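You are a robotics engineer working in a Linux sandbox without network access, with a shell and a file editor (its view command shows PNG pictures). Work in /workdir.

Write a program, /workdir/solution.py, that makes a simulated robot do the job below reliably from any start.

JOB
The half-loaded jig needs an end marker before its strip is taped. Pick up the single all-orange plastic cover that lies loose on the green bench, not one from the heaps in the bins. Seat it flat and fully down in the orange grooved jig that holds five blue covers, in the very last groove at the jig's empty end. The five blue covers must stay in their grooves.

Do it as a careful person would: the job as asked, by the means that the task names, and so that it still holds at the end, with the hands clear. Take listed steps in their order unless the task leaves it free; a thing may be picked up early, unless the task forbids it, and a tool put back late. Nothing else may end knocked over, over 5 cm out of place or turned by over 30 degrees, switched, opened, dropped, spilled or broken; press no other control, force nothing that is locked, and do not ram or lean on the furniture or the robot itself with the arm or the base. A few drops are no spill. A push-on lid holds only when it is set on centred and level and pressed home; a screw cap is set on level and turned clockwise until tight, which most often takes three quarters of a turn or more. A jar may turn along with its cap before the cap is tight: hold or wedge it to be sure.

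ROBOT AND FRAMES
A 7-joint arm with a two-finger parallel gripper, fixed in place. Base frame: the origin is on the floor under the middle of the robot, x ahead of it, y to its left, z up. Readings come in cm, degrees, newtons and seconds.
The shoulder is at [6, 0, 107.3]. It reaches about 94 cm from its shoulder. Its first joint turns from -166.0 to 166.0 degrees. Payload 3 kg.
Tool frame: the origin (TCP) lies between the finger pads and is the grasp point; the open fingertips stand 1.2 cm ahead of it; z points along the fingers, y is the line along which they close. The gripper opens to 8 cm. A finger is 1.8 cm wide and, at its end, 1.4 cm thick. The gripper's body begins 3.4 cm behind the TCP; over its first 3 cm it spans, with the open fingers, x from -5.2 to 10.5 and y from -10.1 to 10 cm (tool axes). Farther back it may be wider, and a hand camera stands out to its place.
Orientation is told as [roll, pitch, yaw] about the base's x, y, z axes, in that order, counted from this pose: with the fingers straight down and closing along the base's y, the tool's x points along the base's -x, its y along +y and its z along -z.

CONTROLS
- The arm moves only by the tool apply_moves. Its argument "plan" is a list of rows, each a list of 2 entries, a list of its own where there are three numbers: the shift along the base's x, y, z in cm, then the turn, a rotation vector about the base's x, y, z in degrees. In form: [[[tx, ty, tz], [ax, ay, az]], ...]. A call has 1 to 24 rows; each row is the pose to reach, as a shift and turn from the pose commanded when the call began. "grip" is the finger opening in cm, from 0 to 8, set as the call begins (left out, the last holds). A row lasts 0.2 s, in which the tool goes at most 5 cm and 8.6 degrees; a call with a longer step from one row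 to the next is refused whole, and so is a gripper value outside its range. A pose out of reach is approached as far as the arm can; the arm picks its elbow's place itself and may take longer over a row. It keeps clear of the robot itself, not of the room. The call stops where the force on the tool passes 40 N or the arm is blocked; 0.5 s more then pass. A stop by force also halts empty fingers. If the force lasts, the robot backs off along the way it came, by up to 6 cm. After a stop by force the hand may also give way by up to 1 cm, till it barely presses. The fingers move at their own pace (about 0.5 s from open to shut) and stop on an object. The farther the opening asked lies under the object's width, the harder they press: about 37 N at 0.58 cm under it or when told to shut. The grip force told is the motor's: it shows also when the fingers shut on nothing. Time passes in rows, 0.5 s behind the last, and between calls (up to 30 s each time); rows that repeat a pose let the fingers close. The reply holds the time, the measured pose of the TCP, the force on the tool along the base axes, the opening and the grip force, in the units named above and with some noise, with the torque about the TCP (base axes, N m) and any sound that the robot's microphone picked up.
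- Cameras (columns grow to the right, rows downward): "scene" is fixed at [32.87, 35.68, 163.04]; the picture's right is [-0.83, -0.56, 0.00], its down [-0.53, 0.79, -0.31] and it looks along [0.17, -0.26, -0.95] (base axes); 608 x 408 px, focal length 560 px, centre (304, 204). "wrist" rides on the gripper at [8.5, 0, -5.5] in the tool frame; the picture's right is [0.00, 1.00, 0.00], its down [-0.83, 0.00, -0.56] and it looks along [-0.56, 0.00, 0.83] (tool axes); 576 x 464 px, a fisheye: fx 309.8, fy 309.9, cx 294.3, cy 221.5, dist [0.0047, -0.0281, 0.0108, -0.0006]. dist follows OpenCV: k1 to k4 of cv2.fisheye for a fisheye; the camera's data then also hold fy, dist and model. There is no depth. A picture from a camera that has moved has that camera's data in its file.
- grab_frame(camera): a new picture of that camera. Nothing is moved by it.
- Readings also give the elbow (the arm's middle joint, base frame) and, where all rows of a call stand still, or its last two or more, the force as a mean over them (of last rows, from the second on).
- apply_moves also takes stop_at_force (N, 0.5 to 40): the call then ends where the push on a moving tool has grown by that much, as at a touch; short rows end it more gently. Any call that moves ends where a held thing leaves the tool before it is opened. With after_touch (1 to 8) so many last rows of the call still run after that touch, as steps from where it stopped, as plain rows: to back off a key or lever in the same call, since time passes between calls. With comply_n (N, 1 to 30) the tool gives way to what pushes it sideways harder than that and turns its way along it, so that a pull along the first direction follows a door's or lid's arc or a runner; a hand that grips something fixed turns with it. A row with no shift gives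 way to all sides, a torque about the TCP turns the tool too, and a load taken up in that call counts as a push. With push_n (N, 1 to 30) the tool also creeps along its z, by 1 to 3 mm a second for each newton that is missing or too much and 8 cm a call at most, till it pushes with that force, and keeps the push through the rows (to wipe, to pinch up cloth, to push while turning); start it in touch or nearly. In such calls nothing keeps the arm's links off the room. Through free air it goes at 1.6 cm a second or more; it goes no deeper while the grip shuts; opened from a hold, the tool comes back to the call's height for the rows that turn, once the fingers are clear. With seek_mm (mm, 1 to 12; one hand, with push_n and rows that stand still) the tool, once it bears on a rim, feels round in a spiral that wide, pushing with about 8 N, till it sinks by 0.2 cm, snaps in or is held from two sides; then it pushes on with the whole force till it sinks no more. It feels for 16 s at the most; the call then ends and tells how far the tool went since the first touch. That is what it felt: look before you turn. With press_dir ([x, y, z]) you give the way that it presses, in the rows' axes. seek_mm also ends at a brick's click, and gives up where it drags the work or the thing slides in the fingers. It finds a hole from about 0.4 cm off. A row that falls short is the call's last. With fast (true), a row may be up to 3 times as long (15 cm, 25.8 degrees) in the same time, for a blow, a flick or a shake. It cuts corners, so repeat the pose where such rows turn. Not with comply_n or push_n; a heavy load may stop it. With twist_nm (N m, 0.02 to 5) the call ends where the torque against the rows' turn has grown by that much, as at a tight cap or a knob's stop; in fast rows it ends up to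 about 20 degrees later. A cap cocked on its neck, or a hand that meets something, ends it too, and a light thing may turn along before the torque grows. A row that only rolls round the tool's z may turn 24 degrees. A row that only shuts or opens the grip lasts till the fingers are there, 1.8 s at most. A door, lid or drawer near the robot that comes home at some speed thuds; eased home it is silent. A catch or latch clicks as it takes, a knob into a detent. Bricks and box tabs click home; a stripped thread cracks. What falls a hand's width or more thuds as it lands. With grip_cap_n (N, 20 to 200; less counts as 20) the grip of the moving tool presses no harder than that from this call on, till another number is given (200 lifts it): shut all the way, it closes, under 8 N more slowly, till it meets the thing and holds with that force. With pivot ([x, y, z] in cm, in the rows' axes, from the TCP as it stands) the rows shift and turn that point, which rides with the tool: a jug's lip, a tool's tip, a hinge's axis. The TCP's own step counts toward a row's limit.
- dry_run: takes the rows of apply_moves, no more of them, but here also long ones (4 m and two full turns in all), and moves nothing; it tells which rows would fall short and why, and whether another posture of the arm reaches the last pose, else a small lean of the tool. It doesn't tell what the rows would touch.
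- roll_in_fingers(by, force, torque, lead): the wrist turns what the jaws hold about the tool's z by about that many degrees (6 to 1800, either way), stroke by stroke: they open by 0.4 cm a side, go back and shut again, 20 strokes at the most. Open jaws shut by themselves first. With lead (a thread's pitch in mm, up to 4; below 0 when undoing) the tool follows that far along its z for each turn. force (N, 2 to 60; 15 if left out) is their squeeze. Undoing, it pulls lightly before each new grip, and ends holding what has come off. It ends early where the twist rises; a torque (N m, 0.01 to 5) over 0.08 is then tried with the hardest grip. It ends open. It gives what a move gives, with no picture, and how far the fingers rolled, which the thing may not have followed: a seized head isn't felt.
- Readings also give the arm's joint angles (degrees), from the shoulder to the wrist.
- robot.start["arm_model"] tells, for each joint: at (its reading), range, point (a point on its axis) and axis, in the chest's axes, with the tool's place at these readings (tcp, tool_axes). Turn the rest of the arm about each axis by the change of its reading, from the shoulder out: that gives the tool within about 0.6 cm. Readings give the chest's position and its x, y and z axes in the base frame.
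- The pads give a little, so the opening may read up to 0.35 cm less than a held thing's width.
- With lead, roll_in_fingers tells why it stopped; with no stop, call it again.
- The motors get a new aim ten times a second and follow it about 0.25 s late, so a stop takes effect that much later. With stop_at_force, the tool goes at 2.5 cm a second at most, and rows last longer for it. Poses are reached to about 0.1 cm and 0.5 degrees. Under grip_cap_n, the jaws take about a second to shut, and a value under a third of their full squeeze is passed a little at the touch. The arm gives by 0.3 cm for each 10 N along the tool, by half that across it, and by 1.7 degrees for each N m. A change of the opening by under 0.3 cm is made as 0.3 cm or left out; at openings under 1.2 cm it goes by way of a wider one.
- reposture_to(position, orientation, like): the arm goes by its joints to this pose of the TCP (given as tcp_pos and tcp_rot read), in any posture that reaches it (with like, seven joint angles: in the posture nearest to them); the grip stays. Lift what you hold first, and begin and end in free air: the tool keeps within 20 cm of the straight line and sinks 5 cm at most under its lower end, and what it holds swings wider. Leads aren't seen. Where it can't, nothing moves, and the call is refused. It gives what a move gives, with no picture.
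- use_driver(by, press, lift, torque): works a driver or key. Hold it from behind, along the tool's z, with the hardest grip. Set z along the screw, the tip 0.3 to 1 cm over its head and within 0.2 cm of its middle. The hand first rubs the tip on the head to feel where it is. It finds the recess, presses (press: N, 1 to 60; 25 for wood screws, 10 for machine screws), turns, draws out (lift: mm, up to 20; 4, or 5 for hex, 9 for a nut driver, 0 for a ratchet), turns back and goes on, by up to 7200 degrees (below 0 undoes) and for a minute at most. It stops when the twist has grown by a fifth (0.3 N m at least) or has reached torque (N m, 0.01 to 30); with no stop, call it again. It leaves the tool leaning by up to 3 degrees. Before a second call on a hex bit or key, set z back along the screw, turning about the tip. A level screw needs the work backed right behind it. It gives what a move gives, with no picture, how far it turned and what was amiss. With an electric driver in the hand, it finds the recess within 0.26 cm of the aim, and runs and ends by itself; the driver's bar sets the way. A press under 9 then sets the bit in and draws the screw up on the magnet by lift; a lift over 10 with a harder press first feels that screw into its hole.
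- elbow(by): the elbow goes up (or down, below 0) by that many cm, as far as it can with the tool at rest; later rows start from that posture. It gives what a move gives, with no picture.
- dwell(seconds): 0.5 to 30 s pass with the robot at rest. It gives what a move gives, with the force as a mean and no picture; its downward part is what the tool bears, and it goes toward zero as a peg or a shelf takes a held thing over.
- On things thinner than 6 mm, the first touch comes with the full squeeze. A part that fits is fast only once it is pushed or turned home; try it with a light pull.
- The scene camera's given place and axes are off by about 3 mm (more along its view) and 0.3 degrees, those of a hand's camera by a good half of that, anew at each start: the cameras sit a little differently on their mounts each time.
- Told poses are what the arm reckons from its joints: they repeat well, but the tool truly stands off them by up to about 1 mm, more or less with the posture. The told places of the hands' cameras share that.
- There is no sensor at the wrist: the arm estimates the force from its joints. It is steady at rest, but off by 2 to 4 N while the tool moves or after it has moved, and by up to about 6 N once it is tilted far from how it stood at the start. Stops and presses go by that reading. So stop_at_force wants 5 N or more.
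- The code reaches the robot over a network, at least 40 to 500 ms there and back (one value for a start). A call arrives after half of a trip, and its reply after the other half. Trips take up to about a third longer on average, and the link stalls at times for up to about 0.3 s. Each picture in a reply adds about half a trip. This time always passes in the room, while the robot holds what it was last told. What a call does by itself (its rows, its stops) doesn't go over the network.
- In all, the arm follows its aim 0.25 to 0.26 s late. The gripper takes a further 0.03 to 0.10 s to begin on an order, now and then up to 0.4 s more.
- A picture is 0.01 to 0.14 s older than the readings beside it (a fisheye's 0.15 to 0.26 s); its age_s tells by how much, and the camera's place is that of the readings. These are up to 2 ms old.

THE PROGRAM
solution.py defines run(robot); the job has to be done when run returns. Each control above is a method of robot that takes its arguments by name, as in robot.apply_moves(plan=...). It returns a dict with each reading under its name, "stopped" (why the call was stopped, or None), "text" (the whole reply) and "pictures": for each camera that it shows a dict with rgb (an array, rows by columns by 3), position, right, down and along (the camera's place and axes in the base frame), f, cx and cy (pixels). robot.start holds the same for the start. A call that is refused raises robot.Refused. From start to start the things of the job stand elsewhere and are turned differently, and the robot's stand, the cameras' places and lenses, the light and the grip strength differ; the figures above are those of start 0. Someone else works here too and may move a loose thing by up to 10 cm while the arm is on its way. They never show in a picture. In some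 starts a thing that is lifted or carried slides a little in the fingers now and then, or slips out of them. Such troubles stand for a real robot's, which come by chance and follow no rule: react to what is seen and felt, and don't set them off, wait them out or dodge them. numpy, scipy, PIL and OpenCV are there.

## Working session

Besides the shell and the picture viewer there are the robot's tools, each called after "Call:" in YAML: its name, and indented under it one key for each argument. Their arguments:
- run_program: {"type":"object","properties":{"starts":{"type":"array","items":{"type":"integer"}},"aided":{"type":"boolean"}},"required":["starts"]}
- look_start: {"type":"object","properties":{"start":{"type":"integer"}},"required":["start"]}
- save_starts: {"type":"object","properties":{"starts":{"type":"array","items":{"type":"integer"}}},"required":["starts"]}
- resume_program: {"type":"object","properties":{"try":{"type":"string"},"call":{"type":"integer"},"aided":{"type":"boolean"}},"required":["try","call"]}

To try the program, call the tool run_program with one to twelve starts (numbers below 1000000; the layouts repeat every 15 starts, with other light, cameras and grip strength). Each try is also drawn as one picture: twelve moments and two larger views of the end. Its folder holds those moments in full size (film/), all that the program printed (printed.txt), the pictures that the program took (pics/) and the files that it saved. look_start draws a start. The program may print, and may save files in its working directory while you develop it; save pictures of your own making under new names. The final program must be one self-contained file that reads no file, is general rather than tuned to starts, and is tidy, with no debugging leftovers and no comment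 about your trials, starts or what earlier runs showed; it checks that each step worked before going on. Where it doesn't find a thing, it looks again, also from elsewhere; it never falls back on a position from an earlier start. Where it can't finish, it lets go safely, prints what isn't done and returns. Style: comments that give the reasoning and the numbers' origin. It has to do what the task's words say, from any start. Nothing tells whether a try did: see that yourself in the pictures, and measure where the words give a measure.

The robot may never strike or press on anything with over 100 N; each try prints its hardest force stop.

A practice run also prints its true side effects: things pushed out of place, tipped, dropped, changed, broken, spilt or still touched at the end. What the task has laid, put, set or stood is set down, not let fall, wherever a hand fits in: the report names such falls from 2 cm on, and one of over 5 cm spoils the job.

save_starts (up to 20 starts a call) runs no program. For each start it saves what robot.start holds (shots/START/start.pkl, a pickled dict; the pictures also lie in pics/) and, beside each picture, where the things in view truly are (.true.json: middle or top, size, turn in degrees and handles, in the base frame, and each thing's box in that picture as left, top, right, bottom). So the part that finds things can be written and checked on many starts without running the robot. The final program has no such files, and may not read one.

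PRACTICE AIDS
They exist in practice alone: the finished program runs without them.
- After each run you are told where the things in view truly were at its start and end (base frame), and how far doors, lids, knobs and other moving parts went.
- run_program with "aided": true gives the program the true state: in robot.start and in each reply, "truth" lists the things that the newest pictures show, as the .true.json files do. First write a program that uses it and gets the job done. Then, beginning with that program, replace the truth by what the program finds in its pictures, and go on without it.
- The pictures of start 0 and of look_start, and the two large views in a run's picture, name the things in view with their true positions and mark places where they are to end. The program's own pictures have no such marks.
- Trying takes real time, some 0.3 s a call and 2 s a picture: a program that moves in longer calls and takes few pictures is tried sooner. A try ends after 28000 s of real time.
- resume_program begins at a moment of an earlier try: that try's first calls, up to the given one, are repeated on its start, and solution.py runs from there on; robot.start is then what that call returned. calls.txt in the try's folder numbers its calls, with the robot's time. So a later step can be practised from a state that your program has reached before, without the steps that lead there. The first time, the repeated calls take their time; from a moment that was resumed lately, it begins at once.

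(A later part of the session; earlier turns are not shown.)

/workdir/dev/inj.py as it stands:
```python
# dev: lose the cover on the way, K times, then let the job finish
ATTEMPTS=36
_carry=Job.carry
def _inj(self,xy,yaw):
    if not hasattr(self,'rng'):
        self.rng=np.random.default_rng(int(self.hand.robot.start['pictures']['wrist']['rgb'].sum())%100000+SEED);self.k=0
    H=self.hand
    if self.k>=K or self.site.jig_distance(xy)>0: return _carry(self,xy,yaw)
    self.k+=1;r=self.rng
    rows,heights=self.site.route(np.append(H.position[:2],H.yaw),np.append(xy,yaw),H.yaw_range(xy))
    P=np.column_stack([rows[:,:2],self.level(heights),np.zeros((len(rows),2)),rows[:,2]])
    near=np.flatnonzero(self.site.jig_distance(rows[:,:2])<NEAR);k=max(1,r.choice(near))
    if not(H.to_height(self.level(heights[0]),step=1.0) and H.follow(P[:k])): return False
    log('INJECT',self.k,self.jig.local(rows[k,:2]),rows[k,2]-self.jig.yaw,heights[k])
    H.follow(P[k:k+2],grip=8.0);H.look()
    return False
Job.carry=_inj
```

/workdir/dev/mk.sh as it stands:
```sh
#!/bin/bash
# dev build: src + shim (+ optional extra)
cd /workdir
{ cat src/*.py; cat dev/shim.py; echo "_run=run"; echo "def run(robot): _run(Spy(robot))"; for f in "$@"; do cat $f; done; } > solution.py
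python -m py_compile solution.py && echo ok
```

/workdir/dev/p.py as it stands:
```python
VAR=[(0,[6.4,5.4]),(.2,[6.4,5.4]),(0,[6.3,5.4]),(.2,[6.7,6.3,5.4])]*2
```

```bash
cd /workdir; python dev/sum.py runs/043_*; grep -v '^   cover\|^   jig' runs/043_start1/log.txt | cut -c1-230 | sed -n 1,140p
```

```text
== runs/043_start1
FAR [39.3 71.1] 4 ; ROUTE [1.0 1.0 1.0 1.0 1.0 1.0 1.0 1.0 1.0 1.0 1.0 1.0] ;
INJECT far 39.3 70.9 76.4 63.4 0.0 244.8 64.8 ;
INJECT pushed ;
[49] 29.8 72.8 76.2 66.2 0.0  room -2.2 156.2 | T [29.9 73.0 76.2] y66 t0 rel10.2-6.0 ; DRAG [ 6. -2.] ;
[62] 35.0 71.3 76.2 66.6 0.0  room 1.7 156.6 | T [35.1 71.5 76.2] y66 t0 rel12.0-11.2 ; ROUTE [1.0 1.0 1.0 1.0 1.0 1.3 2.3 2.3 2.3 2.3 2.3 2.3 2.3  ; PRESS 1.63 0.24
done
== runs/043_start5
FAR [34.9 73.0] 2 ; ROUTE [2.3 2.3 2.3 2.3 2.3 2.3 1.3 2.3 3.3 4.3 4.3 4.3] ; [22] t=32 [37.8 68.4 79.4 stopped in row 6: the held thing left the tool; the commande [] ;FAR [40.9 70.3] 4 ; ROUTE [1.0 1.0 1.0 1.
INJECT far 41.1 70.2 76.4 63.1 0.0 243.4 63.4 ;
INJECT pushed ;
[70] 42.3 72.6 76.4 63.0 0.0  room -2.1 153.0 | T [42.0 72.6 76.2] y63 t0 rel16.8-16.2 ; DRAG [-5. -3.] ;
[82] 38.6 70.5 76.4 63.2 0.0  room 1.4 153.2 | T [38.3 70.6 76.2] y63 t0 rel13.1-14.3 ; ROUTE [1.0 1.0 1.3 2.3 2.3 2.3 2.3 2.3 2.3 2.3 2.3 2.3 2.3  ; PRESS 1.59 0.20
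done
== runs/043_start6
FAR [47.6 66.6] 5 ;MOVED ;FAR [48.7 65.8] 5 ; ROUTE [1.0 1.0 1.0 1.0 1.0 1.0 1.0 1.0 1.0 1.0 1.0 1.0 1.0  ;
INJECT far 49.0 65.9 76.4 57.0 0.0 236.9 56.9 ;
INJECT pushed ;
[55] 50.0 67.7 76.2 57.1 0.0  room -1.7 147.1 | T [49.9 67.5 76.2] y-123 t0 rel20.0-29.7 ; DRAG [ 0. -6.] ;
[66] 49.9 62.9 76.2 56.4 0.0  room 2.3 146.4 | T [49.9 62.7 76.2] y-123 t0 rel16.1-32.4 ; ROUTE [1.0 1.0 1.0 1.0 1.0 1.0 1.0 1.0 1.0 1.0 1.0 1.0 1.0  ; PRESS 1.61 0.23
done
  [1] look scene T [41.1, 65.8, 76.2] y140 t0 z[76.0, 76.5] rel(10.7,-19.3)
  [2] t=5 [22.0, 66.12, 102.2] [0.0, 0.0, 145.6] F [0.9, 0.5, 1.1] w 7.99 0.0 J [64, 26, 14, 90, -7, 64, -65] {'grip': 8.0}  []
  [3] look wrist T [41.1, 65.8, 76.2] y140 t0 z[76.0, 76.5] rel(10.7,-19.3)
  [4] look scene T [41.1, 65.8, 76.2] y140 t0 z[76.0, 76.5] rel(10.7,-19.3)
  [5] t=7 [40.96, 65.84, 101.96] [0.1, 0.0, 145.5] F [0.8, 0.7, 0.5] w 7.99 0.1 J [54, 41, 12, 67, -8, 73, -80] {'grip': 8.0}  []
  [6] look wrist T [41.1, 65.8, 76.2] y140 t0 z[76.0, 76.5] rel(10.7,-19.3)
  [7] look scene T [41.1, 65.8, 76.2] y140 t0 z[76.0, 76.5] rel(10.7,-19.3)
FAR [39.26026284 71.10558991] 4
  [8] t=11 [41.03, 65.65, 88.01] [-0.1, -0.1, -129.6] F [1.5, 0.1, 0.7] w 7.61 0.0 J [46, 50, 23, 75, -20, 59, -159] {'grip': 7.6}  []
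  [9] look wrist T [41.1, 65.8, 76.2] y140 t0 z[76.0, 76.5] rel(10.7,-19.3)
  [10] t=12 [41.22, 65.61, 88.01] [-0.1, -0.1, -129.2] F [1.3, 0.5, 0.4] w 7.61 0.1 J [46, 50, 23, 74, -20, 59, -159] {}  []
  [11] t=16 [41.19, 65.61, 81.32] [-0.1, -0.1, -129.2] F [1.3, 0.1, 0.6] w 7.61 0.1 J [46, 56, 22, 74, -22, 54, -158] {'stop_at_force': 8.0}  []
  [12] look wrist T [41.1, 65.8, 76.2] y140 t0 z[76.0, 76.5] rel(10.7,-19.3)
  [13] t=17 [41.19, 65.6, 81.31] [-0.1, -0.1, -129.2] F [1.3, 0.1, 0.5] w 7.61 0.1 J [46, 56, 22, 74, -22, 54, -158] {}  []
  [14] t=19 [41.23, 65.61, 77.92] [-0.1, -0.1, -129.2] F [0.5, -0.1, 0.1] w 7.61 0.1 J [47, 60, 21, 72, -23, 52, -158] {'stop_at_force': 8.0}  []
  [15] look wrist T [41.1, 65.8, 76.2] y140 t0 z[76.0, 76.5] rel(10.7,-19.3)
  [16] t=20 [41.23, 65.6, 77.92] [-0.1, -0.1, -129.2] F [0.5, -0.2, 0.1] w 7.61 0.1 J [47, 60, 21, 72, -23, 52, -158] {}  []
  [17] t=24 [41.2, 65.58, 77.24] [0.0, 0.0, -129.2] F [0.2, -0.6, 3.9] w 7.58 0.0 J [47, 61, 21, 72, -23, 51, -158] {'stop_at_force': 6.0}  []
  [18] t=26 [41.19, 65.62, 77.24] [0.0, -0.1, -129.2] F [-0.2, -0.1, 0.8] w 7.61 0.1 J [47, 61, 21, 72, -23, 52, -158] {'stop_at_force': 6.0} stopped in row 6: the force on the tool changed by as much a []
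  [19] look wrist T [41.1, 65.8, 76.2] y140 t0 z[76.0, 76.5] rel(10.7,-19.3)
  [20] t=28 [41.29, 65.61, 77.21] [0.0, -0.1, -129.2] F [0.1, 0.2, 0.2] w 6.02 44.0 J [47, 61, 21, 72, -23, 52, -158] {'grip': 5.4}  []
   ROUTE [1.0, 1.0, 1.0, 1.0, 1.0, 1.0, 1.0, 1.0, 1.0, 1.0, 1.0, 1.0]
  [21] t=29 [41.24, 65.57, 78.19] [0.0, -0.1, -129.2] F [0.4, 0.8, 0.0] w 6.02 44.3 J [47, 60, 21, 72, -23, 52, -158] {}  []
  [22] t=32 [39.24, 71.1, 78.14] [-0.1, 0.2, 155.2] F [1.4, -1.0, -0.5] w 6.02 44.0 J [60, 69, 9, 52, -10, 60, -86] {}  []
  [23] t=36 [39.28, 71.09, 77.22] [0.0, 0.1, 155.2] F [1.2, -0.4, -0.4] w 6.02 44.6 J [60, 70, 9, 51, -10, 59, -87] {'stop_at_force': 6.0}  []
  [24] t=38 [39.28, 71.1, 77.22] [0.0, 0.1, 155.2] F [0.8, -0.5, 0.1] w 6.02 44.2 J [60, 70, 9, 51, -10, 60, -87] {'stop_at_force': 6.0} stopped in row 6: the force on the tool changed by as much a []
  [25] t=39 [39.29, 71.11, 77.3] [-0.1, 0.2, 155.2] F [1.3, -0.3, -0.8] w 6.02 43.8 J [60, 70, 9, 51, -10, 60, -87] {}  []
  [26] t=41 [39.28, 71.11, 77.3] [-0.1, 0.2, 154.7] F [1.3, -0.2, -0.8] w 7.63 0.0 J [60, 70, 9, 51, -10, 60, -86] {'grip': 7.6}  []
  [27] t=42 [39.25, 71.13, 88.22] [-0.1, 0.1, 154.7] F [1.2, 0.7, 0.0] w 7.63 0.0 J [59, 59, 11, 55, -10, 67, -86] {}  []
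  [28] t=44 [39.26, 71.11, 102.29] [-0.2, 0.1, 145.0] F [0.7, 0.0, -0.2] w 7.99 0.1 J [61, 55, 10, 41, -9, 84, -78] {'grip': 8.0}  []
  [29] look wrist T [39.4, 71.1, 76.2] y63 t0 z[76.0, 76.5] rel(14.1,-14.9)
  [30] look scene T [39.4, 71.1, 76.2] y63 t0 z[76.0, 76.5] rel(14.1,-14.9)
INJECT far Pose(x=np.float64(39.34252090398925), y=np.float64(70.94349313158789), z=np.float64(76.41999999999999), yaw=np.float64(63.42827726015322), slope=0.0) 244.82708463277177 64.82708463277173
  [31] t=48 [39.58, 71.49, 88.22] [0.1, 15.3, -115.3] F [1.5, 0.7, 0.7] w 0.0 33.7 J [48, 52, 24, 77, -27, 41, -166] {'grip': 0.0}  []
  [32] t=52 [39.55, 71.43, 78.64] [0.1, 15.3, -115.4] F [0.6, 1.0, 0.2] w 0.0 33.6 J [49, 62, 21, 73, -30, 35, -165] {'stop_at_force': 8.0}  []
  [33] t=56 [39.59, 71.44, 77.78] [0.1, 15.3, -115.4] F [1.3, 0.9, 1.0] w 0.0 33.6 J [50, 63, 21, 72, -30, 34, -164] {'stop_at_force': 6.0}  []
  [34] t=59 [39.58, 71.4, 77.41] [0.1, 15.2, -115.4] F [1.3, 0.1, 1.3] w 0.0 33.6 J [50, 63, 21, 72, -30, 34, -164] {'stop_at_force': 6.0} stopped in row 12: the force on the tool changed by as much  []
  [35] t=60 [39.58, 71.41, 77.41] [0.1, 15.3, -115.4] F [1.1, 0.0, 3.1] w 0.0 33.2 J [50, 63, 21, 72, -30, 34, -164] {}  []
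  [36] t=64 [40.48, 73.16, 77.4] [-0.5, 15.4, -114.7] F [1.3, -7.8, 4.0] w 0.0 33.7 J [50, 68, 22, 64, -29, 38, -168] {}  []
  [37] t=67 [41.34, 75.03, 77.42] [-0.7, 15.5, -114.8] F [0.0, -6.9, 3.5] w 0.0 33.3 J [53, 74, 22, 52, -28, 43, -170] {}  []
  [38] t=68 [41.28, 75.09, 79.3] [-0.2, 15.1, -115.3] F [-0.2, -1.2, -0.5] w 0.0 33.1 J [53, 71, 22, 54, -28, 44, -170] {}  []
  [39] t=70 [41.26, 75.08, 88.27] [-0.3, 15.0, -115.5] F [2.4, -0.2, 0.9] w 0.0 33.7 J [51, 62, 25, 58, -27, 50, -169] {}  []
INJECT pushed
  [40] look scene T [29.9, 73.0, 76.2] y66 t0 z[76.0, 76.5] rel(10.2,-6.0)
  [41] look wrist T [29.9, 73.0, 76.2] y66 t0 z[76.0, 76.5] rel(10.2,-6.0)
  [42] t=73 [24.83, 49.46, 102.18] [-0.2, -0.2, -115.7] F [1.2, 0.3, -0.6] w 0.0 33.8 J [28, 0, 42, 126, 0, 54, -175] {}  []
  [43] look scene T [29.9, 73.0, 76.2] y66 t0 z[76.0, 76.5] rel(10.2,-6.0)
  [44] t=77 [22.0, 66.19, 102.22] [-0.1, 0.1, 145.4] F [1.6, -1.1, 0.0] w 7.99 0.0 J [54, 28, 28, 90, -14, 65, -61] {'grip': 8.0}  []
  [45] look wrist T [29.9, 73.0, 76.2] y66 t0 z[76.0, 76.5] rel(10.2,-6.0)
  [46] look scene T [29.9, 73.0, 76.2] y66 t0 z[76.0, 76.5] rel(10.2,-6.0)
  [47] t=79 [39.36, 70.88, 101.93] [0.0, 0.0, 145.5] F [1.9, 0.2, 0.2] w 7.99 0.1 J [55, 56, 22, 43, -18, 84, -75] {'grip': 8.0}  []
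  [48] look wrist T [29.9, 73.0, 76.2] y66 t0 z[76.0, 76.5] rel(10.2,-6.0)
  [49] look scene T [29.9, 73.0, 76.2] y66 t0 z[76.0, 76.5] rel(10.2,-6.0)
ATTEMPT Pose(x=np.float64(29.849266935735262), y=np.float64(72.75896932206419), z=np.float64(76.21840354684676), yaw=np.float64(66.2042788801826), slope=0.0) on_jig False room -2.2 156.20427888018258 down False blocked False
   DRAG (Pose(x=np.float64(29.849266935735262), y=np.float64(72.75896932206419), z=0, yaw=np.float64(60.0), slope=0.0), array([ 6., -2.]))
  [50] t=82 [29.8, 72.75, 88.05] [-0.2, -0.2, 60.0] F [0.6, 1.4, 0.1] w 0.0 34.9 J [66, 53, 10, 66, -9, 61, 16] {'grip': 0.0}  []
  [51] t=87 [29.82, 72.7, 78.45] [-0.2, -0.2, 60.1] F [0.6, 0.1, -0.1] w 0.0 35.1 J [66, 62, 9, 64, -10, 54, 16] {'stop_at_force': 8.0}  []
  [52] t=91 [29.84, 72.74, 77.7] [-0.2, -0.2, 60.1] F [0.9, -0.9, 3.5] w 0.0 35.2 J [66, 63, 9, 63, -10, 54, 16] {'stop_at_force': 6.0}  []
  [53] t=93 [29.83, 72.72, 77.71] [-0.2, -0.2, 60.1] F [1.3, 0.3, 0.5] w 0.0 34.2 J [66, 63, 9, 63, -10, 54, 16] {'stop_at_force': 6.0} stopped in row 7: the force on the tool changed by as much a []
  [54] t=94 [29.84, 72.73, 77.71] [-0.2, -0.2, 60.1] F [1.4, 0.7, 1.7] w 0.0 35.2 J [66, 63, 9, 64, -10, 54, 16] {}  []
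  [55] t=98 [31.87, 72.05, 77.71] [-0.1, -0.2, 60.0] F [-1.5, 1.4, 2.0] w 0.0 34.6 J [64, 63, 9, 63, -10, 54, 15] {}  []
  [56] t=102 [33.9, 71.39, 77.69] [-0.1, -0.2, 60.0] F [-1.0, 0.9, 2.6] w 0.0 33.9 J [63, 63, 9, 63, -10, 54, 13] {}  []
  [57] t=105 [35.81, 70.78, 77.69] [-0.1, -0.2, 60.1] F [-0.9, 0.2, 2.4] w 0.0 34.4 J [62, 64, 9, 62, -10, 55, 11] {}  []
  [58] t=107 [35.86, 70.81, 79.57] [-0.2, -0.2, 60.1] F [1.1, 0.3, -0.8] w 0.0 35.0 J [62, 62, 9, 63, -10, 56, 11] {}  []
  [59] t=108 [35.87, 70.77, 88.02] [-0.2, -0.2, 60.1] F [1.6, 0.0, -0.6] w 0.0 34.6 J [61, 54, 10, 65, -9, 62, 11] {}  []
  [60] t=111 [35.84, 70.77, 102.04] [-0.1, -0.1, 145.6] F [1.9, -0.8, 0.2] w 7.99 0.1 J [54, 49, 25, 55, -19, 79, -71] {'grip': 8.0}  []
  [61] look wrist T [35.1, 71.5, 76.2] y66 t0 z[76.0, 76.5] rel(12.0,-11.2)
  [62] look scene T [35.1, 71.5, 76.2] y66 t0 z[76.0, 76.5] rel(12.0,-11.2)
ATTEMPT Pose(x=np.float64(34.95046693573533), y=np.float64(71.3421693220643), z=np.float64(76.21840354684676), yaw=np.float64(66.57712184057154), slope=0.0) on_jig False room 1.6953497 156.57712184057152 down False blocked False
  [63] t=113 [34.91, 71.31, 87.97] [-0.1, 0.0, 156.5] F [1.6, 0.2, -1.7] w 7.61 0.1 J [53, 56, 24, 64, -23, 64, -79] {'grip': 7.6}  []
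  [64] look wrist T [35.1, 71.5, 76.2] y66 t0 z[76.0, 76.5] rel(12.0,-11.2)
  [65] t=114 [35.02, 71.3, 88.01] [-0.1, 0.0, 156.4] F [1.5, -0.2, -2.0] w 7.61 0.1 J [53, 56, 24, 64, -23, 64, -79] {}  []
  [66] t=118 [34.96, 71.31, 81.34] [-0.1, 0.0, 156.4] F [1.6, -1.0, -0.7] w 7.61 0.0 J [54, 62, 23, 63, -24, 59, -79] {'stop_at_force': 8.0}  []
  [67] look wrist T [35.1, 71.5, 76.2] y66 t0 z[76.0, 76.5] rel(12.0,-11.2)
  [68] t=119 [34.97, 71.3, 81.34] [-0.1, 0.0, 156.4] F [1.7, -1.0, -0.7] w 7.61 0.0 J [54, 62, 23, 63, -24, 59, -79] {}  []
  [69] t=121 [34.97, 71.29, 77.87] [-0.1, 0.0, 156.4] F [1.3, 0.3, -0.8] w 7.61 0.1 J [54, 66, 22, 61, -24, 57, -79] {'stop_at_force': 8.0}  []
  [70] look wrist T [35.1, 71.5, 76.2] y66 t0 z[76.0, 76.5] rel(12.0,-11.2)
  [71] t=122 [34.97, 71.3, 77.9] [-0.1, 0.0, 155.9] F [1.2, -0.1, -0.5] w 7.61 0.1 J [55, 66, 22, 61, -24, 57, -78] {}  []
  [72] t=126 [34.98, 71.33, 77.2] [0.0, 0.0, 155.9] F [0.8, -1.5, 1.8] w 7.61 0.1 J [55, 67, 22, 60, -24, 57, -78] {'stop_at_force': 6.0}  []
  [73] t=128 [34.98, 71.35, 77.2] [0.0, 0.0, 155.9] F [1.7, -0.6, -0.7] w 7.61 0.1 J [55, 67, 22, 60, -24, 57, -78] {'stop_at_force': 6.0} stopped in row 4: the force on the tool changed by as much a []
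  [74] look wrist T [35.1, 71.5, 76.2] y66 t0 z[76.0, 76.5] rel(12.0,-11.2)
  [75] t=129 [34.99, 71.35, 77.2] [0.0, 0.0, 155.9] F [2.0, -0.2, -1.4] w 6.05 44.3 J [55, 67, 22, 60, -24, 57, -78] {'grip': 5.4}  []
   ROUTE [1.0, 1.0, 1.0, 1.0, 1.0, 1.3, 2.3, 2.3, 2.3, 2.3, 2.3, 2.3, 2.3, 2.3]
  [76] t=131 [34.95, 71.32, 78.19] [0.0, 0.0, 155.9] F [1.9, 0.3, -1.5] w 6.05 43.9 J [54, 66, 22, 61, -24, 58, -78] {}  []
  [77] t=135 [21.44, 66.39, 79.49] [0.2, -0.1, 145.7] F [1.0, -0.6, -0.1] w 6.05 43.6 J [57, 48, 23, 94, -25, 44, -54] {}  []
  [78] look wrist T [21.5, 66.4, 78.7] y56 t0 z[78.4, 79.0] rel(-0.0,-2.9)
   held Pose(x=np.float64(21.40853079840822), y=np.float64(66.1615623551688), z=np.float64(78.73614689233503), yaw=np.float64(236.03047901975606), slope=np.float64(-0.33517742783014)) [0.20643895 0.10274741] 0.3342253718775794
  [79] t=137 [18.97, 68.09, 79.48] [0.1, -0.1, 145.7] F [1.2, 0.2, 0.0] w 6.05 44.1 J [60, 50, 23, 90, -25, 45, -52] {'stop_at_force': 8.0}  []
  [80] t=140 [18.97, 68.12, 78.82] [0.0, -0.1, 145.2] F [1.4, 0.1, 2.3] w 6.05 44.0 J [60, 50, 23, 90, -25, 45, -52] {'stop_at_force': 6.0}  []
  [81] t=142 [18.97, 68.11, 78.82] [0.0, -0.1, 145.3] F [1.4, -0.4, 0.4] w 6.05 44.2 J [60, 50, 23, 90, -25, 45, -52] {'stop_at_force': 6.0} stopped in row 5: the force on the tool changed by as much a []
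  [82] t=144 [18.96, 68.12, 78.82] [0.0, -0.1, 145.3] F [1.4, -0.4, -0.1] w 7.03 0.2 J [60, 50, 23, 90, -25, 45, -52] {'grip': 7.0}  []
  [83] t=145 [18.96, 68.06, 81.46] [0.0, -0.1, 145.3] F [2.7, -0.1, 0.2] w 7.03 0.1 J [59, 48, 24, 91, -24, 47, -52] {}  []
  [84] t=146 [18.9, 67.9, 81.45] [0.0, -0.1, 145.3] F [1.9, 0.0, -0.1] w 7.99 0.1 J [59, 47, 24, 92, -24, 46, -52] {'grip': 8.0}  []
  [85] look wrist T [19.0, 68.1, 77.6] y55 t0 z[77.3, 77.8] rel(-0.1,0.1)
   inspect Pose(x=np.float64(19.03425853900454), y=np.float64(67.7664034211423), z=np.float64(77.72635007525442), yaw=np.float64(54.0), slope=0.0) [ 6.54598457 -0.009276  ]
  [86] t=148 [21.42, 66.13, 81.54] [0.0, -0.1, 125.4] F [1.0, 0.8, -0.8] w 0.0 35.0 J [59, 44, 21, 95, -21, 44, -36] {'grip': 0.0}  []
  [87] t=149 [21.4, 66.11, 79.68] [0.0, -0.1, 125.5] F [0.0, 0.0, 0.2] w 0.0 35.4 J [59, 46, 20, 95, -21, 42, -36] {'stop_at_force': 8.0}  []
  [88] t=153 [21.4, 66.19, 78.89] [0.0, -0.1, 125.5] F [1.0, -0.4, 0.6] w 0.0 34.9 J [60, 47, 20, 94, -22, 42, -36] {'stop_at_force': 6.0}  []
  [89] t=155 [21.37, 66.18, 78.83] [0.1, -0.1, 125.5] F [1.2, -0.7, 1.1] w 0.0 34.9 J [60, 48, 20, 94, -22, 42, -36] {'stop_at_force': 6.0} stopped in row 7: the force on the tool changed by as much a []
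  [90] t=156 [21.44, 66.15, 81.54] [0.0, -0.1, 125.5] F [1.7, 0.4, -1.4] w 0.0 34.7 J [59, 44, 21, 95, -21, 44, -36] {}  []
  [91] t=157 [18.94, 67.81, 81.46] [-0.3, 0.2, 125.9] F [0.6, 0.1, -1.3] w 0.0 34.7 J [62, 46, 21, 92, -21, 46, -34] {'grip': 0.0}  []
  [92] t=159 [18.98, 67.83, 79.69] [-0.3, 0.2, 125.8] F [1.2, -0.1, -0.9] w 0.0 33.8 J [62, 48, 20, 92, -22, 44, -34] {'stop_at_force': 8.0}  []
  [93] t=162 [18.96, 67.84, 79.07] [-0.3, 0.2, 125.9] F [1.4, -0.8, 3.9] w 0.0 34.7 J [62, 49, 20, 91, -22, 44, -34] {'stop_at_force': 6.0}  []
  [94] t=164 [18.98, 67.89, 79.07] [-0.3, 0.2, 125.8] F [1.6, 0.2, 0.6] w 0.0 35.1 J [62, 49, 20, 91, -22, 44, -34] {'stop_at_force': 6.0} stopped in row 8: the force on the tool changed by as much a []
  [95] t=166 [18.94, 67.83, 81.43] [0.4, 0.1, 125.9] F [1.7, -0.3, -0.8] w 0.0 34.8 J [61, 47, 21, 92, -21, 46, -35] {}  []
   PRESS 1.6299999999999955 0.23999999999999488
  [96] t=167 [18.94, 67.83, 81.43] [0.4, 0.1, 125.9] F [1.7, -0.3, -0.7] w 0.0 35.0 J [61, 47, 21, 92, -21, 46, -35] {}  []
  [97] t=168 [18.99, 67.83, 81.47] [0.3, 0.3, 145.6] F [0.5, -0.5, -0.2] w 7.99 0.2 J [58, 48, 25, 91, -25, 47, -52] {'grip': 8.0}  []
  [98] look wrist T [19.0, 68.1, 77.6] y55 t0 z[77.3, 77.8] rel(-0.1,0.1)
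   inspect Pose(x=np.float64(19.04221687639314), y=np.float64(67.97370346412389), z=np.float64(77.74578002032584), yaw=np.float64(57.0), slope=0.0) [ 6.60231403 -0.09720795]
  [99] t=170 [18.98, 67.8, 88.13] [0.3, 0.2, 145.5] F [1.0, -1.4, -1.0] w 7.99 0.1 J [57, 41, 27, 92, -22, 53, -54] {}  []
  [100] t=171 [21.96, 65.89, 102.14] [0.3, 0.2, 145.6] F [1.0, 0.4, -0.3] w 7.99 0.1 J [51, 29, 32, 90, -16, 66, -60] {'grip': 8.0}  []
  [101] look wrist T [19.0, 68.1, 77.6] y55 t0 z[77.3, 77.8] rel(-0.1,0.1)
  [102] look scene T [19.0, 68.1, 77.6] y55 t0 z[77.3, 77.8] rel(-0.1,0.1)
```

View /workdir/runs/043_start1/film.png

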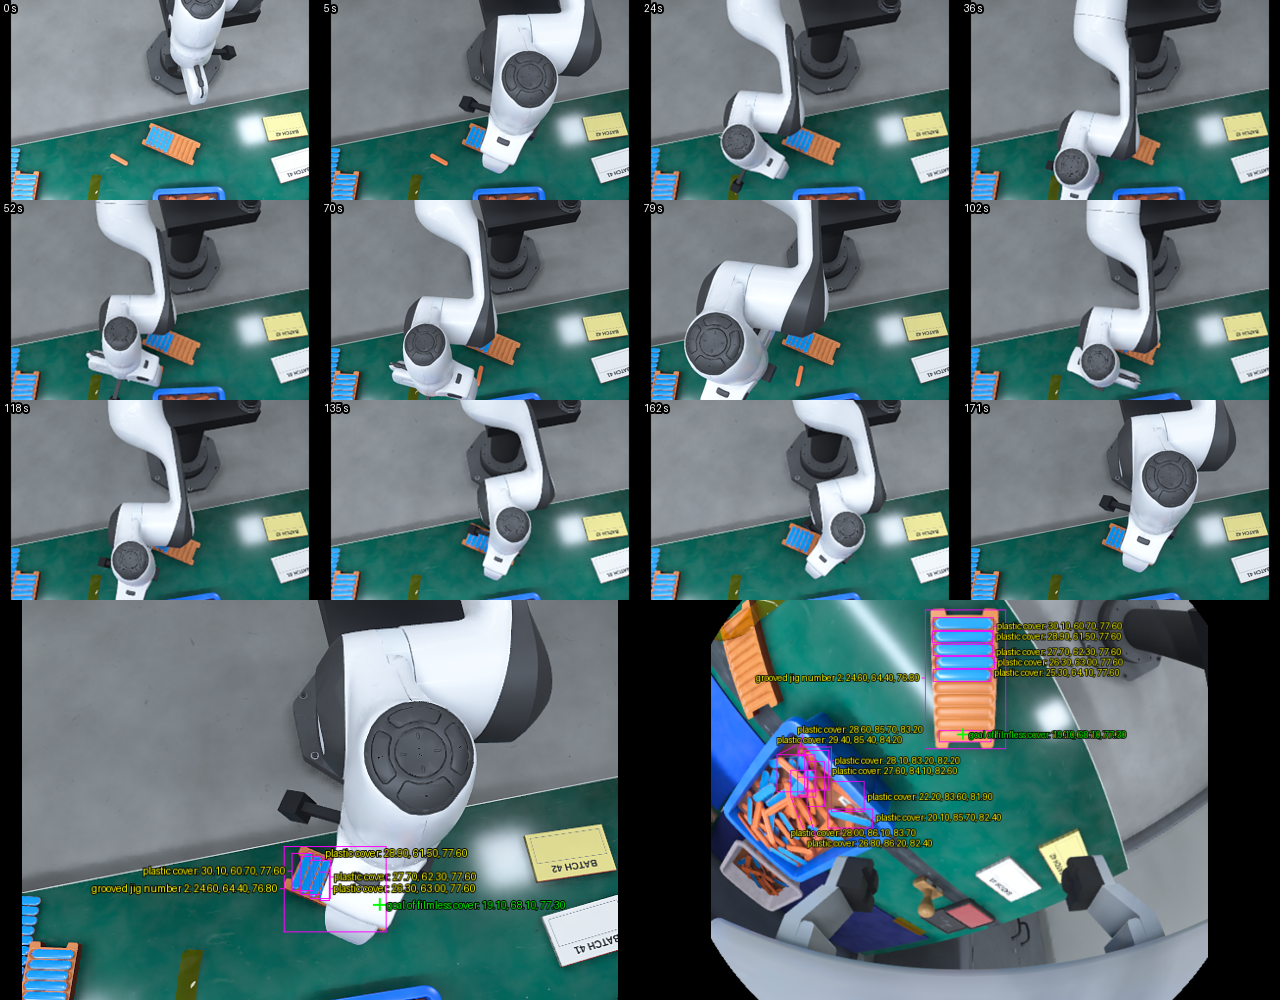

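```bash
cd /workdir; grep -h -A9 'DRAG' runs/043_start5/log.txt runs/043_start6/log.txt | cut -c1-200; echo 'K,SEED,NEAR=3,11,3.0' > dev/p.py; bash dev/mk.sh dev/inj.py dev/p.py
```

```text
   DRAG (Pose(x=np.float64(41.96518402839186), y=np.float64(71.95726277799267), z=0, yaw=np.float64(260.0), slope=15.0), array([-5., -3.]))
  [71] t=115 [42.06, 72.51, 88.1] [-0.2, 14.9, -100.2] F [-0.9, -0.7, -0.2] w 0.0 22.0 J [40, 61, 37, 66, -35, 49, -183] {'grip': 0.0}  []
  [72] t=120 [42.06, 72.46, 78.53] [-0.2, 14.9, -100.3] F [-0.8, 0.9, 0.0] w 0.0 21.9 J [42, 70, 34, 62, -38, 43, -182] {'stop_at_force': 8.0}  []
  [73] t=123 [42.08, 72.47, 77.89] [-0.2, 15.0, -100.3] F [-0.3, -1.0, 3.6] w 0.0 22.0 J [42, 71, 34, 62, -38, 42, -183] {'stop_at_force': 6.0}  []
  [74] t=125 [42.07, 72.46, 77.9] [-0.2, 14.9, -100.3] F [0.0, -0.6, 1.3] w 0.0 22.1 J [42, 71, 34, 62, -38, 42, -183] {'stop_at_force': 6.0} stopped in row 6: the force on the tool changed by as much
  [75] t=126 [42.09, 72.45, 77.9] [-0.2, 14.9, -100.3] F [0.5, -0.3, 3.6] w 0.0 21.9 J [42, 71, 34, 62, -38, 42, -183] {}  []
  [76] t=131 [39.53, 70.92, 77.87] [-0.1, 15.0, -100.3] F [0.8, 1.0, 3.3] w 0.0 21.7 J [41, 66, 33, 72, -39, 38, -178] {}  []
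  [77] t=137 [37.07, 69.48, 77.86] [-0.1, 15.0, -100.3] F [0.7, 0.8, 3.2] w 0.0 22.1 J [40, 62, 32, 81, -41, 34, -174] {}  []
  [78] t=138 [37.02, 69.42, 79.71] [-0.2, 14.9, -100.3] F [-0.7, 1.4, -2.2] w 0.0 22.1 J [39, 60, 34, 82, -40, 35, -174] {}  []
  [79] t=140 [37.02, 69.46, 88.09] [-0.1, 15.2, -100.3] F [-0.6, 0.2, -0.9] w 0.0 21.8 J [36, 52, 38, 85, -37, 41, -175] {}  []
--
   DRAG (Pose(x=np.float64(49.981383153149615), y=np.float64(67.70156651964948), z=0, yaw=np.float64(220.0), slope=15.0), array([ 0., -6.]))
  [56] t=98 [50.37, 68.07, 88.0] [0.1, 14.8, -139.8] F [-0.7, 0.4, 0.8] w 0.0 17.3 J [42, 58, 25, 65, -33, 49, -147] {'grip': 0.0}  []
  [57] t=103 [50.41, 68.07, 78.34] [0.1, 14.7, -139.9] F [-0.1, 1.8, 2.7] w 0.0 17.7 J [44, 68, 22, 60, -35, 43, -146] {'stop_at_force': 8.0}  []
  [58] t=106 [50.45, 68.05, 77.9] [0.1, 14.7, -139.9] F [-0.7, 0.8, 2.8] w 0.0 17.6 J [44, 69, 22, 60, -35, 43, -146] {'stop_at_force': 6.0} stopped in row 14: the force on the tool changed by as much
  [59] t=107 [50.46, 68.06, 77.9] [0.1, 14.7, -139.9] F [-0.5, 1.0, 4.9] w 0.0 17.5 J [44, 69, 22, 60, -35, 43, -146] {}  []
  [60] t=113 [50.35, 65.06, 77.89] [0.0, 14.8, -139.9] F [-0.2, 2.9, 3.0] w 0.0 17.3 J [40, 63, 22, 71, -37, 38, -144] {}  []
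  [61] t=118 [50.38, 62.12, 77.89] [0.0, 14.8, -139.9] F [-0.5, 3.1, 2.9] w 0.0 17.7 J [38, 58, 22, 80, -38, 34, -143] {}  []
  [62] t=120 [50.42, 62.08, 79.74] [0.1, 14.7, -139.9] F [-0.6, 0.4, -1.1] w 0.0 17.8 J [37, 56, 22, 81, -37, 35, -143] {}  []
  [63] t=121 [50.4, 62.13, 87.99] [0.1, 14.7, -139.9] F [-1.5, -0.2, -1.1] w 0.0 17.3 J [34, 48, 26, 84, -34, 41, -146] {}  []
  [64] t=124 [49.98, 61.74, 101.97] [-0.1, 0.3, 145.5] F [-0.5, 0.1, 0.0] w 8.0 0.2 J [43, 45, 20, 61, -14, 76, -85] {'grip': 8.0}  []
ok
```

Call:
run_program:
  starts: [45,47,49,51,53,58]
  aided: true

```text
start 45: the program ran to its end; ended at 237 s after 141 calls; force stops 0; side effects: none; picture: runs/044_start45/film.png
truly, at the start (base frame, cm): filmless cover middle [64.4, 15.5, 76.2], turned 19.0 degrees; tenth groove of jig 2 top [47.5, 34.7, 77.3], turned 11.0 degrees; batch ticket pad middle [24.0, 55.2, 76.4], turned -48.0 degrees; batch ticket pad middle [33.2, 62.9, 76.4], turned -41.0 degrees; plastic cover middle [49.0, 27.5, 77.6], turned 11.0 degrees; grooved jig number 2 middle [48.7, 28.2, 76.8], turned 11.0 degrees; plastic cover middle [49.0, 26.0, 77.6], turned 11.0 degrees; plastic cover middle [49.5, 24.5, 77.6], turned 11.0 degrees
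truly, at the end (base frame, cm): filmless cover middle [47.8, 34.8, 77.6], turned 11.0 degrees; tenth groove of jig 2 top [47.5, 34.7, 77.3], turned 11.0 degrees; plastic cover middle [49.0, 27.5, 77.6], turned 11.0 degrees; plastic cover middle [64.0, 38.4, 84.2], turned -37.0 degrees; plastic cover middle [61.7, 38.2, 82.2], turned 142.0 degrees; plastic cover middle [49.0, 26.0, 77.6], turned 11.0 degrees; plastic cover middle [62.1, 39.0, 82.6], turned 92.0 degrees; plastic cover middle [49.5, 24.5, 77.6], turned 11.0 degrees; plastic cover middle [58.3, 43.0, 81.9], turned 139.0 degrees; grooved jig number 2 middle [48.7, 28.2, 76.8], turned 11.0 degrees; plastic cover middle [63.8, 40.0, 83.7], turned -140.0 degrees; plastic cover middle [63.8, 39.3, 83.2], turned -111.0 degrees; plastic cover middle [49.8, 23.1, 77.6], turned 11.0 degrees; plastic cover middle [50.0, 21.6, 77.6], turned 11.0 degrees; plastic cover middle [64.5, 37.2, 81.9], turned -141.0 degrees; plastic cover middle [58.6, 46.0, 82.4], turned -14.0 degrees
Done: the orange cover is seated in the last groove, the five blue ones are in theirs.

start 47: the program ran to its end; ended at 190 s after 125 calls; force stops 0; side effects: none; picture: runs/044_start47/film.png
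truly, at the start (base frame, cm): filmless cover middle [39.7, 57.2, 76.2], turned -79.0 degrees; tenth groove of jig 2 top [14.1, 58.1, 77.3], turned 55.0 degrees; plastic cover middle [21.3, 53.0, 77.6], turned 55.0 degrees; plastic cover middle [20.3, 54.1, 77.6], turned 55.0 degrees; plastic cover middle [22.7, 52.3, 77.6], turned 55.0 degrees; plastic cover middle [23.9, 51.5, 77.6], turned 55.0 degrees; grooved jig number 2 middle [19.6, 54.3, 76.8], turned 55.0 degrees; plastic cover middle [25.1, 50.7, 77.6], turned 55.0 degrees; plastic cover middle [15.8, 71.6, 81.9], turned -176.0 degrees; batch ticket pad middle [-17.0, 56.0, 76.4], turned -3.0 degrees; plastic cover middle [21.7, 70.6, 82.2], turned -173.0 degrees; plastic cover middle [21.3, 71.5, 82.6], turned 137.0 degrees; plastic cover middle [13.9, 74.0, 82.4], turned 31.0 degrees; plastic cover middle [23.1, 72.4, 84.2], turned 8.0 degrees; plastic cover middle [22.4, 72.9, 83.2], turned -66.0 degrees; plastic cover middle [21.8, 73.4, 83.7], turned -95.0 degrees
truly, at the end (base frame, cm): filmless cover middle [14.0, 58.1, 77.6], turned -124.0 degrees; tenth groove of jig 2 top [14.0, 58.1, 77.3], turned 56.0 degrees; plastic cover middle [20.3, 54.1, 77.6], turned 55.0 degrees; plastic cover middle [21.3, 53.0, 77.6], turned 56.0 degrees; plastic cover middle [23.1, 72.4, 84.2], turned 8.0 degrees; plastic cover middle [21.7, 70.6, 82.2], turned -173.0 degrees; plastic cover middle [22.7, 52.3, 77.6], turned 56.0 degrees; plastic cover middle [21.3, 71.5, 82.6], turned 137.0 degrees; grooved jig number 2 middle [19.5, 54.3, 76.8], turned 56.0 degrees; plastic cover middle [15.8, 71.6, 81.9], turned -176.0 degrees; plastic cover middle [23.9, 51.5, 77.6], turned 56.0 degrees; plastic cover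 middle [21.8, 73.4, 83.7], turned -95.0 degrees; plastic cover middle [22.4, 72.9, 83.2], turned -66.0 degrees; plastic cover middle [25.1, 50.7, 77.6], turned 56.0 degrees; plastic cover middle [24.3, 71.9, 81.9], turned -96.0 degrees; plastic cover middle [13.9, 74.0, 82.4], turned 31.0 degrees
Done: the orange cover is seated in the last groove, the five blue ones are in theirs.

start 49: the program ran to its end; ended at 144 s after 100 calls; force stops 0; side effects: none; picture: runs/044_start49/film.png
truly, at the start (base frame, cm): filmless cover middle [67.2, 19.5, 76.2], turned 143.0 degrees; tenth groove of jig 2 top [54.6, 34.7, 77.3], turned 11.0 degrees; batch ticket pad middle [31.1, 55.2, 76.4], turned -48.0 degrees; batch ticket pad middle [40.3, 62.9, 76.4], turned -41.0 degrees
truly, at the end (base frame, cm): filmless cover middle [54.5, 34.7, 77.6], turned -170.0 degrees; tenth groove of jig 2 top [54.6, 34.7, 77.3], turned 10.0 degrees; plastic cover middle [56.1, 27.5, 77.6], turned 10.0 degrees; plastic cover middle [56.1, 26.0, 77.6], turned 10.0 degrees; plastic cover middle [71.1, 38.4, 84.2], turned -37.0 degrees; plastic cover middle [68.8, 38.2, 82.2], turned 142.0 degrees; plastic cover middle [56.6, 24.5, 77.6], turned 10.0 degrees; plastic cover middle [69.2, 39.0, 82.6], turned 92.0 degrees; grooved jig number 2 middle [55.8, 28.2, 76.8], turned 10.0 degrees; plastic cover middle [65.3, 43.0, 81.9], turned 139.0 degrees; plastic cover middle [56.8, 23.1, 77.6], turned 10.0 degrees; plastic cover middle [70.9, 40.1, 83.7], turned -140.0 degrees; plastic cover middle [70.9, 39.3, 83.2], turned -111.0 degrees; plastic cover middle [57.1, 21.6, 77.6], turned 11.0 degrees; plastic cover middle [71.5, 37.2, 81.9], turned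 -141.0 degrees; plastic cover middle [70.4, 41.1, 82.4], turned 103.0 degrees
Done: the orange cover is seated in the last groove, the five blue ones are in theirs.

start 51: the program ran to its end; ended at 210 s after 119 calls; force stops 0; side effects: none; picture: runs/044_start51/film.png
truly, at the start (base frame, cm): filmless cover middle [41.0, 63.2, 76.2], turned 170.0 degrees; tenth groove of jig 2 top [14.1, 68.1, 77.3], turned 55.0 degrees; plastic cover middle [21.3, 63.0, 77.6], turned 55.0 degrees; plastic cover middle [20.3, 64.1, 77.6], turned 55.0 degrees; plastic cover middle [22.7, 62.3, 77.6], turned 55.0 degrees; plastic cover middle [23.9, 61.5, 77.6], turned 55.0 degrees; grooved jig number 2 middle [19.6, 64.3, 76.8], turned 55.0 degrees; plastic cover middle [25.1, 60.7, 77.6], turned 55.0 degrees; plastic cover middle [15.8, 81.6, 81.9], turned -176.0 degrees; batch ticket pad middle [-17.0, 66.0, 76.4], turned -3.0 degrees; plastic cover middle [21.7, 80.6, 82.2], turned -173.0 degrees; plastic cover middle [21.3, 81.5, 82.6], turned 137.0 degrees; plastic cover middle [13.9, 84.0, 82.4], turned 31.0 degrees; plastic cover middle [23.1, 82.4, 84.2], turned 8.0 degrees; plastic cover middle [21.8, 83.4, 83.7], turned -95.0 degrees; plastic cover middle [22.4, 82.9, 83.2], turned -66.0 degrees
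truly, at the end (base frame, cm): filmless cover middle [14.1, 68.2, 77.6], turned -124.0 degrees; tenth groove of jig 2 top [14.1, 68.1, 77.3], turned 55.0 degrees; plastic cover middle [20.3, 64.1, 77.6], turned 56.0 degrees; plastic cover middle [23.1, 82.4, 84.2], turned 8.0 degrees; plastic cover middle [21.3, 63.0, 77.6], turned 55.0 degrees; plastic cover middle [21.7, 80.6, 82.2], turned -173.0 degrees; plastic cover middle [21.3, 81.5, 82.6], turned 137.0 degrees; plastic cover middle [22.7, 62.3, 77.6], turned 55.0 degrees; plastic cover middle [15.8, 81.6, 81.9], turned -176.0 degrees; grooved jig number 2 middle [19.5, 64.4, 76.8], turned 55.0 degrees; plastic cover middle [21.8, 83.4, 83.7], turned -95.0 degrees; plastic cover middle [23.9, 61.5, 77.6], turned 55.0 degrees; plastic cover middle [22.4, 82.9, 83.2], turned -66.0 degrees; plastic cover middle [25.1, 60.7, 77.6], turned 56.0 degrees; plastic cover middle [24.3, 81.9, 81.9], turned -96.0 degrees; plastic cover middle [13.9, 84.0, 82.4], turned 31.0 degrees
Done: the orange cover is seated in the last groove, the five blue ones are in theirs.

start 53: the program ran to its end; ended at 447 s after 219 calls; force stops 0; side effects: none; picture: runs/044_start53/film.png
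truly, at the start (base frame, cm): filmless cover middle [33.2, 61.2, 76.2], turned -148.0 degrees; tenth groove of jig 2 top [14.1, 63.1, 77.3], turned 55.0 degrees; batch ticket pad middle [-17.0, 61.0, 76.4], turned -3.0 degrees; plastic cover middle [20.3, 59.1, 77.6], turned 55.0 degrees; plastic cover middle [21.3, 58.0, 77.6], turned 55.0 degrees
truly, at the end (base frame, cm): filmless cover middle [24.0, 62.6, 77.2], turned -161.0 degrees; tenth groove of jig 2 top [14.1, 63.1, 77.3], turned 56.0 degrees; plastic cover middle [20.2, 58.9, 77.6], turned 55.0 degrees; plastic cover middle [21.3, 58.0, 77.6], turned 56.0 degrees; grooved jig number 2 middle [19.5, 59.3, 76.8], turned 56.0 degrees; plastic cover middle [22.6, 57.3, 77.6], turned 56.0 degrees; plastic cover middle [23.9, 56.5, 77.6], turned 56.0 degrees; plastic cover middle [25.1, 55.7, 77.6], turned 56.0 degrees; plastic cover middle [21.7, 75.6, 82.2], turned -173.0 degrees; plastic cover middle [21.3, 76.5, 82.6], turned 137.0 degrees; plastic cover middle [15.8, 76.6, 81.9], turned -176.0 degrees; plastic cover middle [23.1, 77.4, 84.2], turned 8.0 degrees; plastic cover middle [24.3, 76.9, 81.9], turned -96.0 degrees; plastic cover middle [22.4, 77.9, 83.2], turned -66.0 degrees; plastic cover middle [21.8, 78.4, 83.7], turned -95.0 degrees; plastic cover middle [20.7, 78.8, 82.4], turned 148.0 degrees
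Not done: the orange cover lies where the hand cannot get at it

start 58: the program ran to its end; ended at 642 s after 310 calls; force stops 0; side effects: none; picture: runs/044_start58/film.png
truly, at the start (base frame, cm): filmless cover middle [28.9, 63.0, 76.2], turned 105.0 degrees; tenth groove of jig 2 top [9.1, 68.1, 77.3], turned 55.0 degrees; plastic cover middle [20.1, 60.7, 77.6], turned 55.0 degrees; plastic cover middle [18.9, 61.5, 77.6], turned 55.0 degrees; plastic cover middle [17.7, 62.3, 77.6], turned 55.0 degrees; plastic cover middle [16.3, 63.0, 77.6], turned 55.0 degrees; plastic cover middle [15.3, 64.1, 77.6], turned 55.0 degrees; grooved jig number 2 middle [14.6, 64.3, 76.8], turned 55.0 degrees; plastic cover middle [16.7, 80.6, 82.2], turned -173.0 degrees; plastic cover middle [16.3, 81.5, 82.6], turned 137.0 degrees; plastic cover middle [18.1, 82.4, 84.2], turned 8.0 degrees; plastic cover middle [19.3, 81.9, 81.9], turned -96.0 degrees; plastic cover middle [17.4, 82.9, 83.2], turned -66.0 degrees; plastic cover middle [16.8, 83.4, 83.7], turned -95.0 degrees; plastic cover middle [20.2, 83.3, 82.9], turned -128.0 degrees; plastic cover middle [15.7, 83.8, 82.4], turned 148.0 degrees
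truly, at the end (base frame, cm): filmless cover middle [16.6, 68.4, 77.5], turned 53.0 degrees; tenth groove of jig 2 top [9.1, 68.1, 77.3], turned 55.0 degrees; plastic cover middle [15.3, 64.0, 77.6], turned 55.0 degrees; plastic cover middle [16.3, 63.0, 77.6], turned 56.0 degrees; grooved jig number 2 middle [14.5, 64.3, 76.8], turned 55.0 degrees; plastic cover middle [17.7, 62.3, 77.6], turned 56.0 degrees; plastic cover middle [18.9, 61.5, 77.6], turned 56.0 degrees; plastic cover middle [20.1, 60.7, 77.6], turned 56.0 degrees; plastic cover middle [16.3, 81.5, 82.6], turned 137.0 degrees; plastic cover middle [18.1, 82.4, 84.2], turned 8.0 degrees; plastic cover middle [19.3, 81.9, 81.9], turned -96.0 degrees; plastic cover middle [17.4, 82.9, 83.2], turned -66.0 degrees; plastic cover middle [16.8, 83.4, 83.7], turned -95.0 degrees; plastic cover middle [15.7, 83.8, 82.4], turned 148.0 degrees; plastic cover middle [20.2, 83.3, 82.9], turned -129.0 degrees; plastic cover middle [18.3, 84.2, 83.1], turned -68.0 degrees
Not done: the orange cover lies where the hand cannot get at it
```

```bash
cd /workdir; python dev/sum.py runs/044_start53 runs/044_start58; cat dev/g2.py
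```

```text
== runs/044_start53

[7] 33.1 61.1 76.0 -148.6 0.0  room 0.4 121.4 | T [33.2 61.2 76.2] y-148 t0 rel9.4-16.7 ;MOVED ;
[16] 35.0 54.9 76.0 -141.0 0.0  room 4.5 129.0 | T [35.1 55.1 76.2] y-141 t0 rel5.5-21.8 ;
INJECT 1 [ 1.9 -2.3] -10.9 2.3 ;
[40] 20.6 63.8 76.8 28.6 -14.0  room -4.3 118.6 | T [21.5 64.0 77.3] y-149 t24 rel4.9-5.6 ; LIFT True -1.0 208.6 ; DRAG [10. 1.] ;
[58] 21.4 63.3 76.9 27.4 -13.9  room -4.3 117.4 | T [22.2 63.4 77.3] y-151 t24 rel4.8-6.5 ; LIFT True -1.1 207.4 ; DRAG [9. 2.] ;
[79] 22.2 63.0 76.8 22.4 -15.3  room -3.8 112.4 | T [22.9 63.0 77.3] y-150 t24 rel4.8-7.4 ; DRAG [8. 2.] ;
[100] 22.6 62.8 76.8 18.8 -15.3  room -3.6 108.8 | T [23.3 62.8 77.3] y-155 t24 rel4.9-7.8 ; LIFT True -1.1 198.8 ; DRAG [7. 2.] ;
[121] 22.7 62.8 76.8 18.8 -15.3  room -3.5 108.8 | T [23.3 62.8 77.3] y-156 t24 rel4.9-7.8 ; LIFT True -1.0 198.8 ; DRAG [7. 2.] ;
[142] 22.6 62.8 76.8 19.0 -15.3  room -3.6 109.0 | T [23.3 62.8 77.3] y-156 t24 rel4.9-7.8 ; DRAG [7. 2.] ;
[163] 22.8 62.7 76.8 18.5 -15.2  room -3.5 108.5 | T [23.6 62.7 77.3] y-157 t27 rel5.0-8.1 ; LIFT True -1.1 198.5 ; DRAG [7. 2.] ;
[184] 23.0 63.2 76.1 6.0 0.0  room -2.3 96.0 | T [23.9 62.6 77.2] y-159 t27 rel5.1-8.4 ; DRAG [7. 1.] ;
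[198] 23.0 63.2 76.1 6.0 0.0  room -2.3 96.0 | T [23.9 62.7 77.2] y-160 t24 rel5.1-8.3 ; LIFT True -1.0 186.0 ; DRAG [7. 1.] ;
[218] 23.1 63.1 76.1 3.0 0.0  room -2.2 93.0 | T [24.0 62.6 77.2] y-161 t24 rel5.1-8.5
Not done: the orange cover lies where the hand cannot get at it
== runs/044_start58

[7] 28.9 63.0 76.2 104.8 0.0  room 5.1 194.8 | T [28.9 63.0 76.2] y105 t0 rel7.2-19.1 ;
INJECT 1 [ 0.2 -4.3] -21.8 2.3 ;
[35] 17.3 69.1 76.3 9.0 0.0  room -2.4 99.0 | T [18.1 68.4 77.2] y27 t21 rel5.4-7.2 ; DRAG [8. 0.] ;
[49] 17.2 69.1 76.3 9.0 0.0  room -2.5 99.0 | T [18.1 68.4 77.2] y27 t21 rel5.3-7.3 ; DRAG [8. 0.] ;
[62] 18.7 68.6 76.4 -160.1 0.0  room -2.6 109.9 | T [18.5 68.2 77.2] y28 t21 rel5.5-7.6 ; LIFT True -0.7 199.9 ; DRAG [7. 1.] ;
[74] 19.1 68.4 76.4 -161.2 0.0  room -2.5 108.8 | T [18.9 68.1 77.1] y26 t20 rel5.6-8.0 ; DRAG [7. 1.] ;
[86] 19.1 68.4 76.4 -166.2 0.0  room -2.2 103.8 | T [19.0 68.2 77.1] y20 t20 rel5.6-8.2 ; DRAG [7. 1.] ;
[98] 19.4 68.4 76.4 -168.6 0.0  room -1.9 101.4 | T [19.3 68.4 76.2] y12 t0 rel6.0-8.3 ; LIFT True -1.0 191.4 ; DRAG [6. 1.] ;
[110] 24.6 69.3 76.4 -168.0 0.0  room 1.7 102.0 | T [24.4 69.3 76.2] y12 t0 rel9.6-12.0 ;
INJECT 2 [ 2.0 -2.2] -15.0 2.3 ;
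[135] 14.3 69.5 77.0 27.3 -14.5  room -4.2 117.3 | T [15.0 69.3 77.5] y35 t27 rel4.3-4.2 ; LIFT True -0.3 207.3 ;
[145] 14.4 69.5 77.0 27.2 -14.5  room -4.3 117.2 | T [15.0 69.3 77.5] y35 t27 rel4.3-4.2 ; LIFT True -0.4 207.2 ;
   ... 1 more
[177] 15.0 69.5 77.0 25.5 -15.9  room -4.2 115.5 | T [15.5 69.1 77.4] y38 t26 rel4.4-4.7 ; LIFT True -0.9 205.5 ; DRAG [11. 1.] ;
[199] 15.2 69.3 77.0 28.3 -15.6  room -4.4 118.3 | T [15.8 69.0 77.4] y41 t26 rel4.5-5.1 ; LIFT True -1.1 208.3 ; DRAG [11. 1.] ;
[221] 15.5 69.1 77.0 30.7 -15.4  room -4.5 120.7 | T [16.1 68.8 77.4] y45 t26 rel4.5-5.4 ; DRAG [10. 1.] ;
[243] 15.7 69.0 77.0 33.2 -15.1  room -4.5 123.2 | T [16.3 68.7 77.4] y47 t25 rel4.5-5.6 ; LIFT True -0.9 213.2 ; DRAG [11. 1.] ;
[265] 16.0 68.9 77.0 33.0 -15.1  room -4.5 123.0 | T [16.4 68.6 77.4] y49 t26 rel4.6-5.7 ; LIFT True -0.9 213.0 ; DRAG [10. 1.] ;
[287] 16.4 68.9 77.0 35.7 -14.7  room -4.3 125.7 | T [16.5 68.5 77.4] y52 t26 rel4.6-5.8 ; DRAG [10. 1.] ;
[309] 16.0 68.5 77.0 38.3 -14.8  room -4.6 128.3 | T [16.6 68.4 77.5] y53 t26 rel4.5-6.0
Not done: the orange cover lies where the hand cannot get at it
from m1 import *
import sys
ims=[]
for a in sys.argv[1:]:
    run,n=a.split(':');v,T=frame(run,int(n));im=v.rgb.clip(0,255).astype(np.uint8)[...,::-1].copy()
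    im=cv2.resize(im,(576,464));cv2.putText(im,a,(5,20),0,.6,(0,255,255),2);ims.append(im)
while len(ims)%3: ims.append(ims[0]*0)
cv2.imwrite('o.png',np.vstack([np.hstack(ims[i:i+3]) for i in range(0,len(ims),3)]))
```

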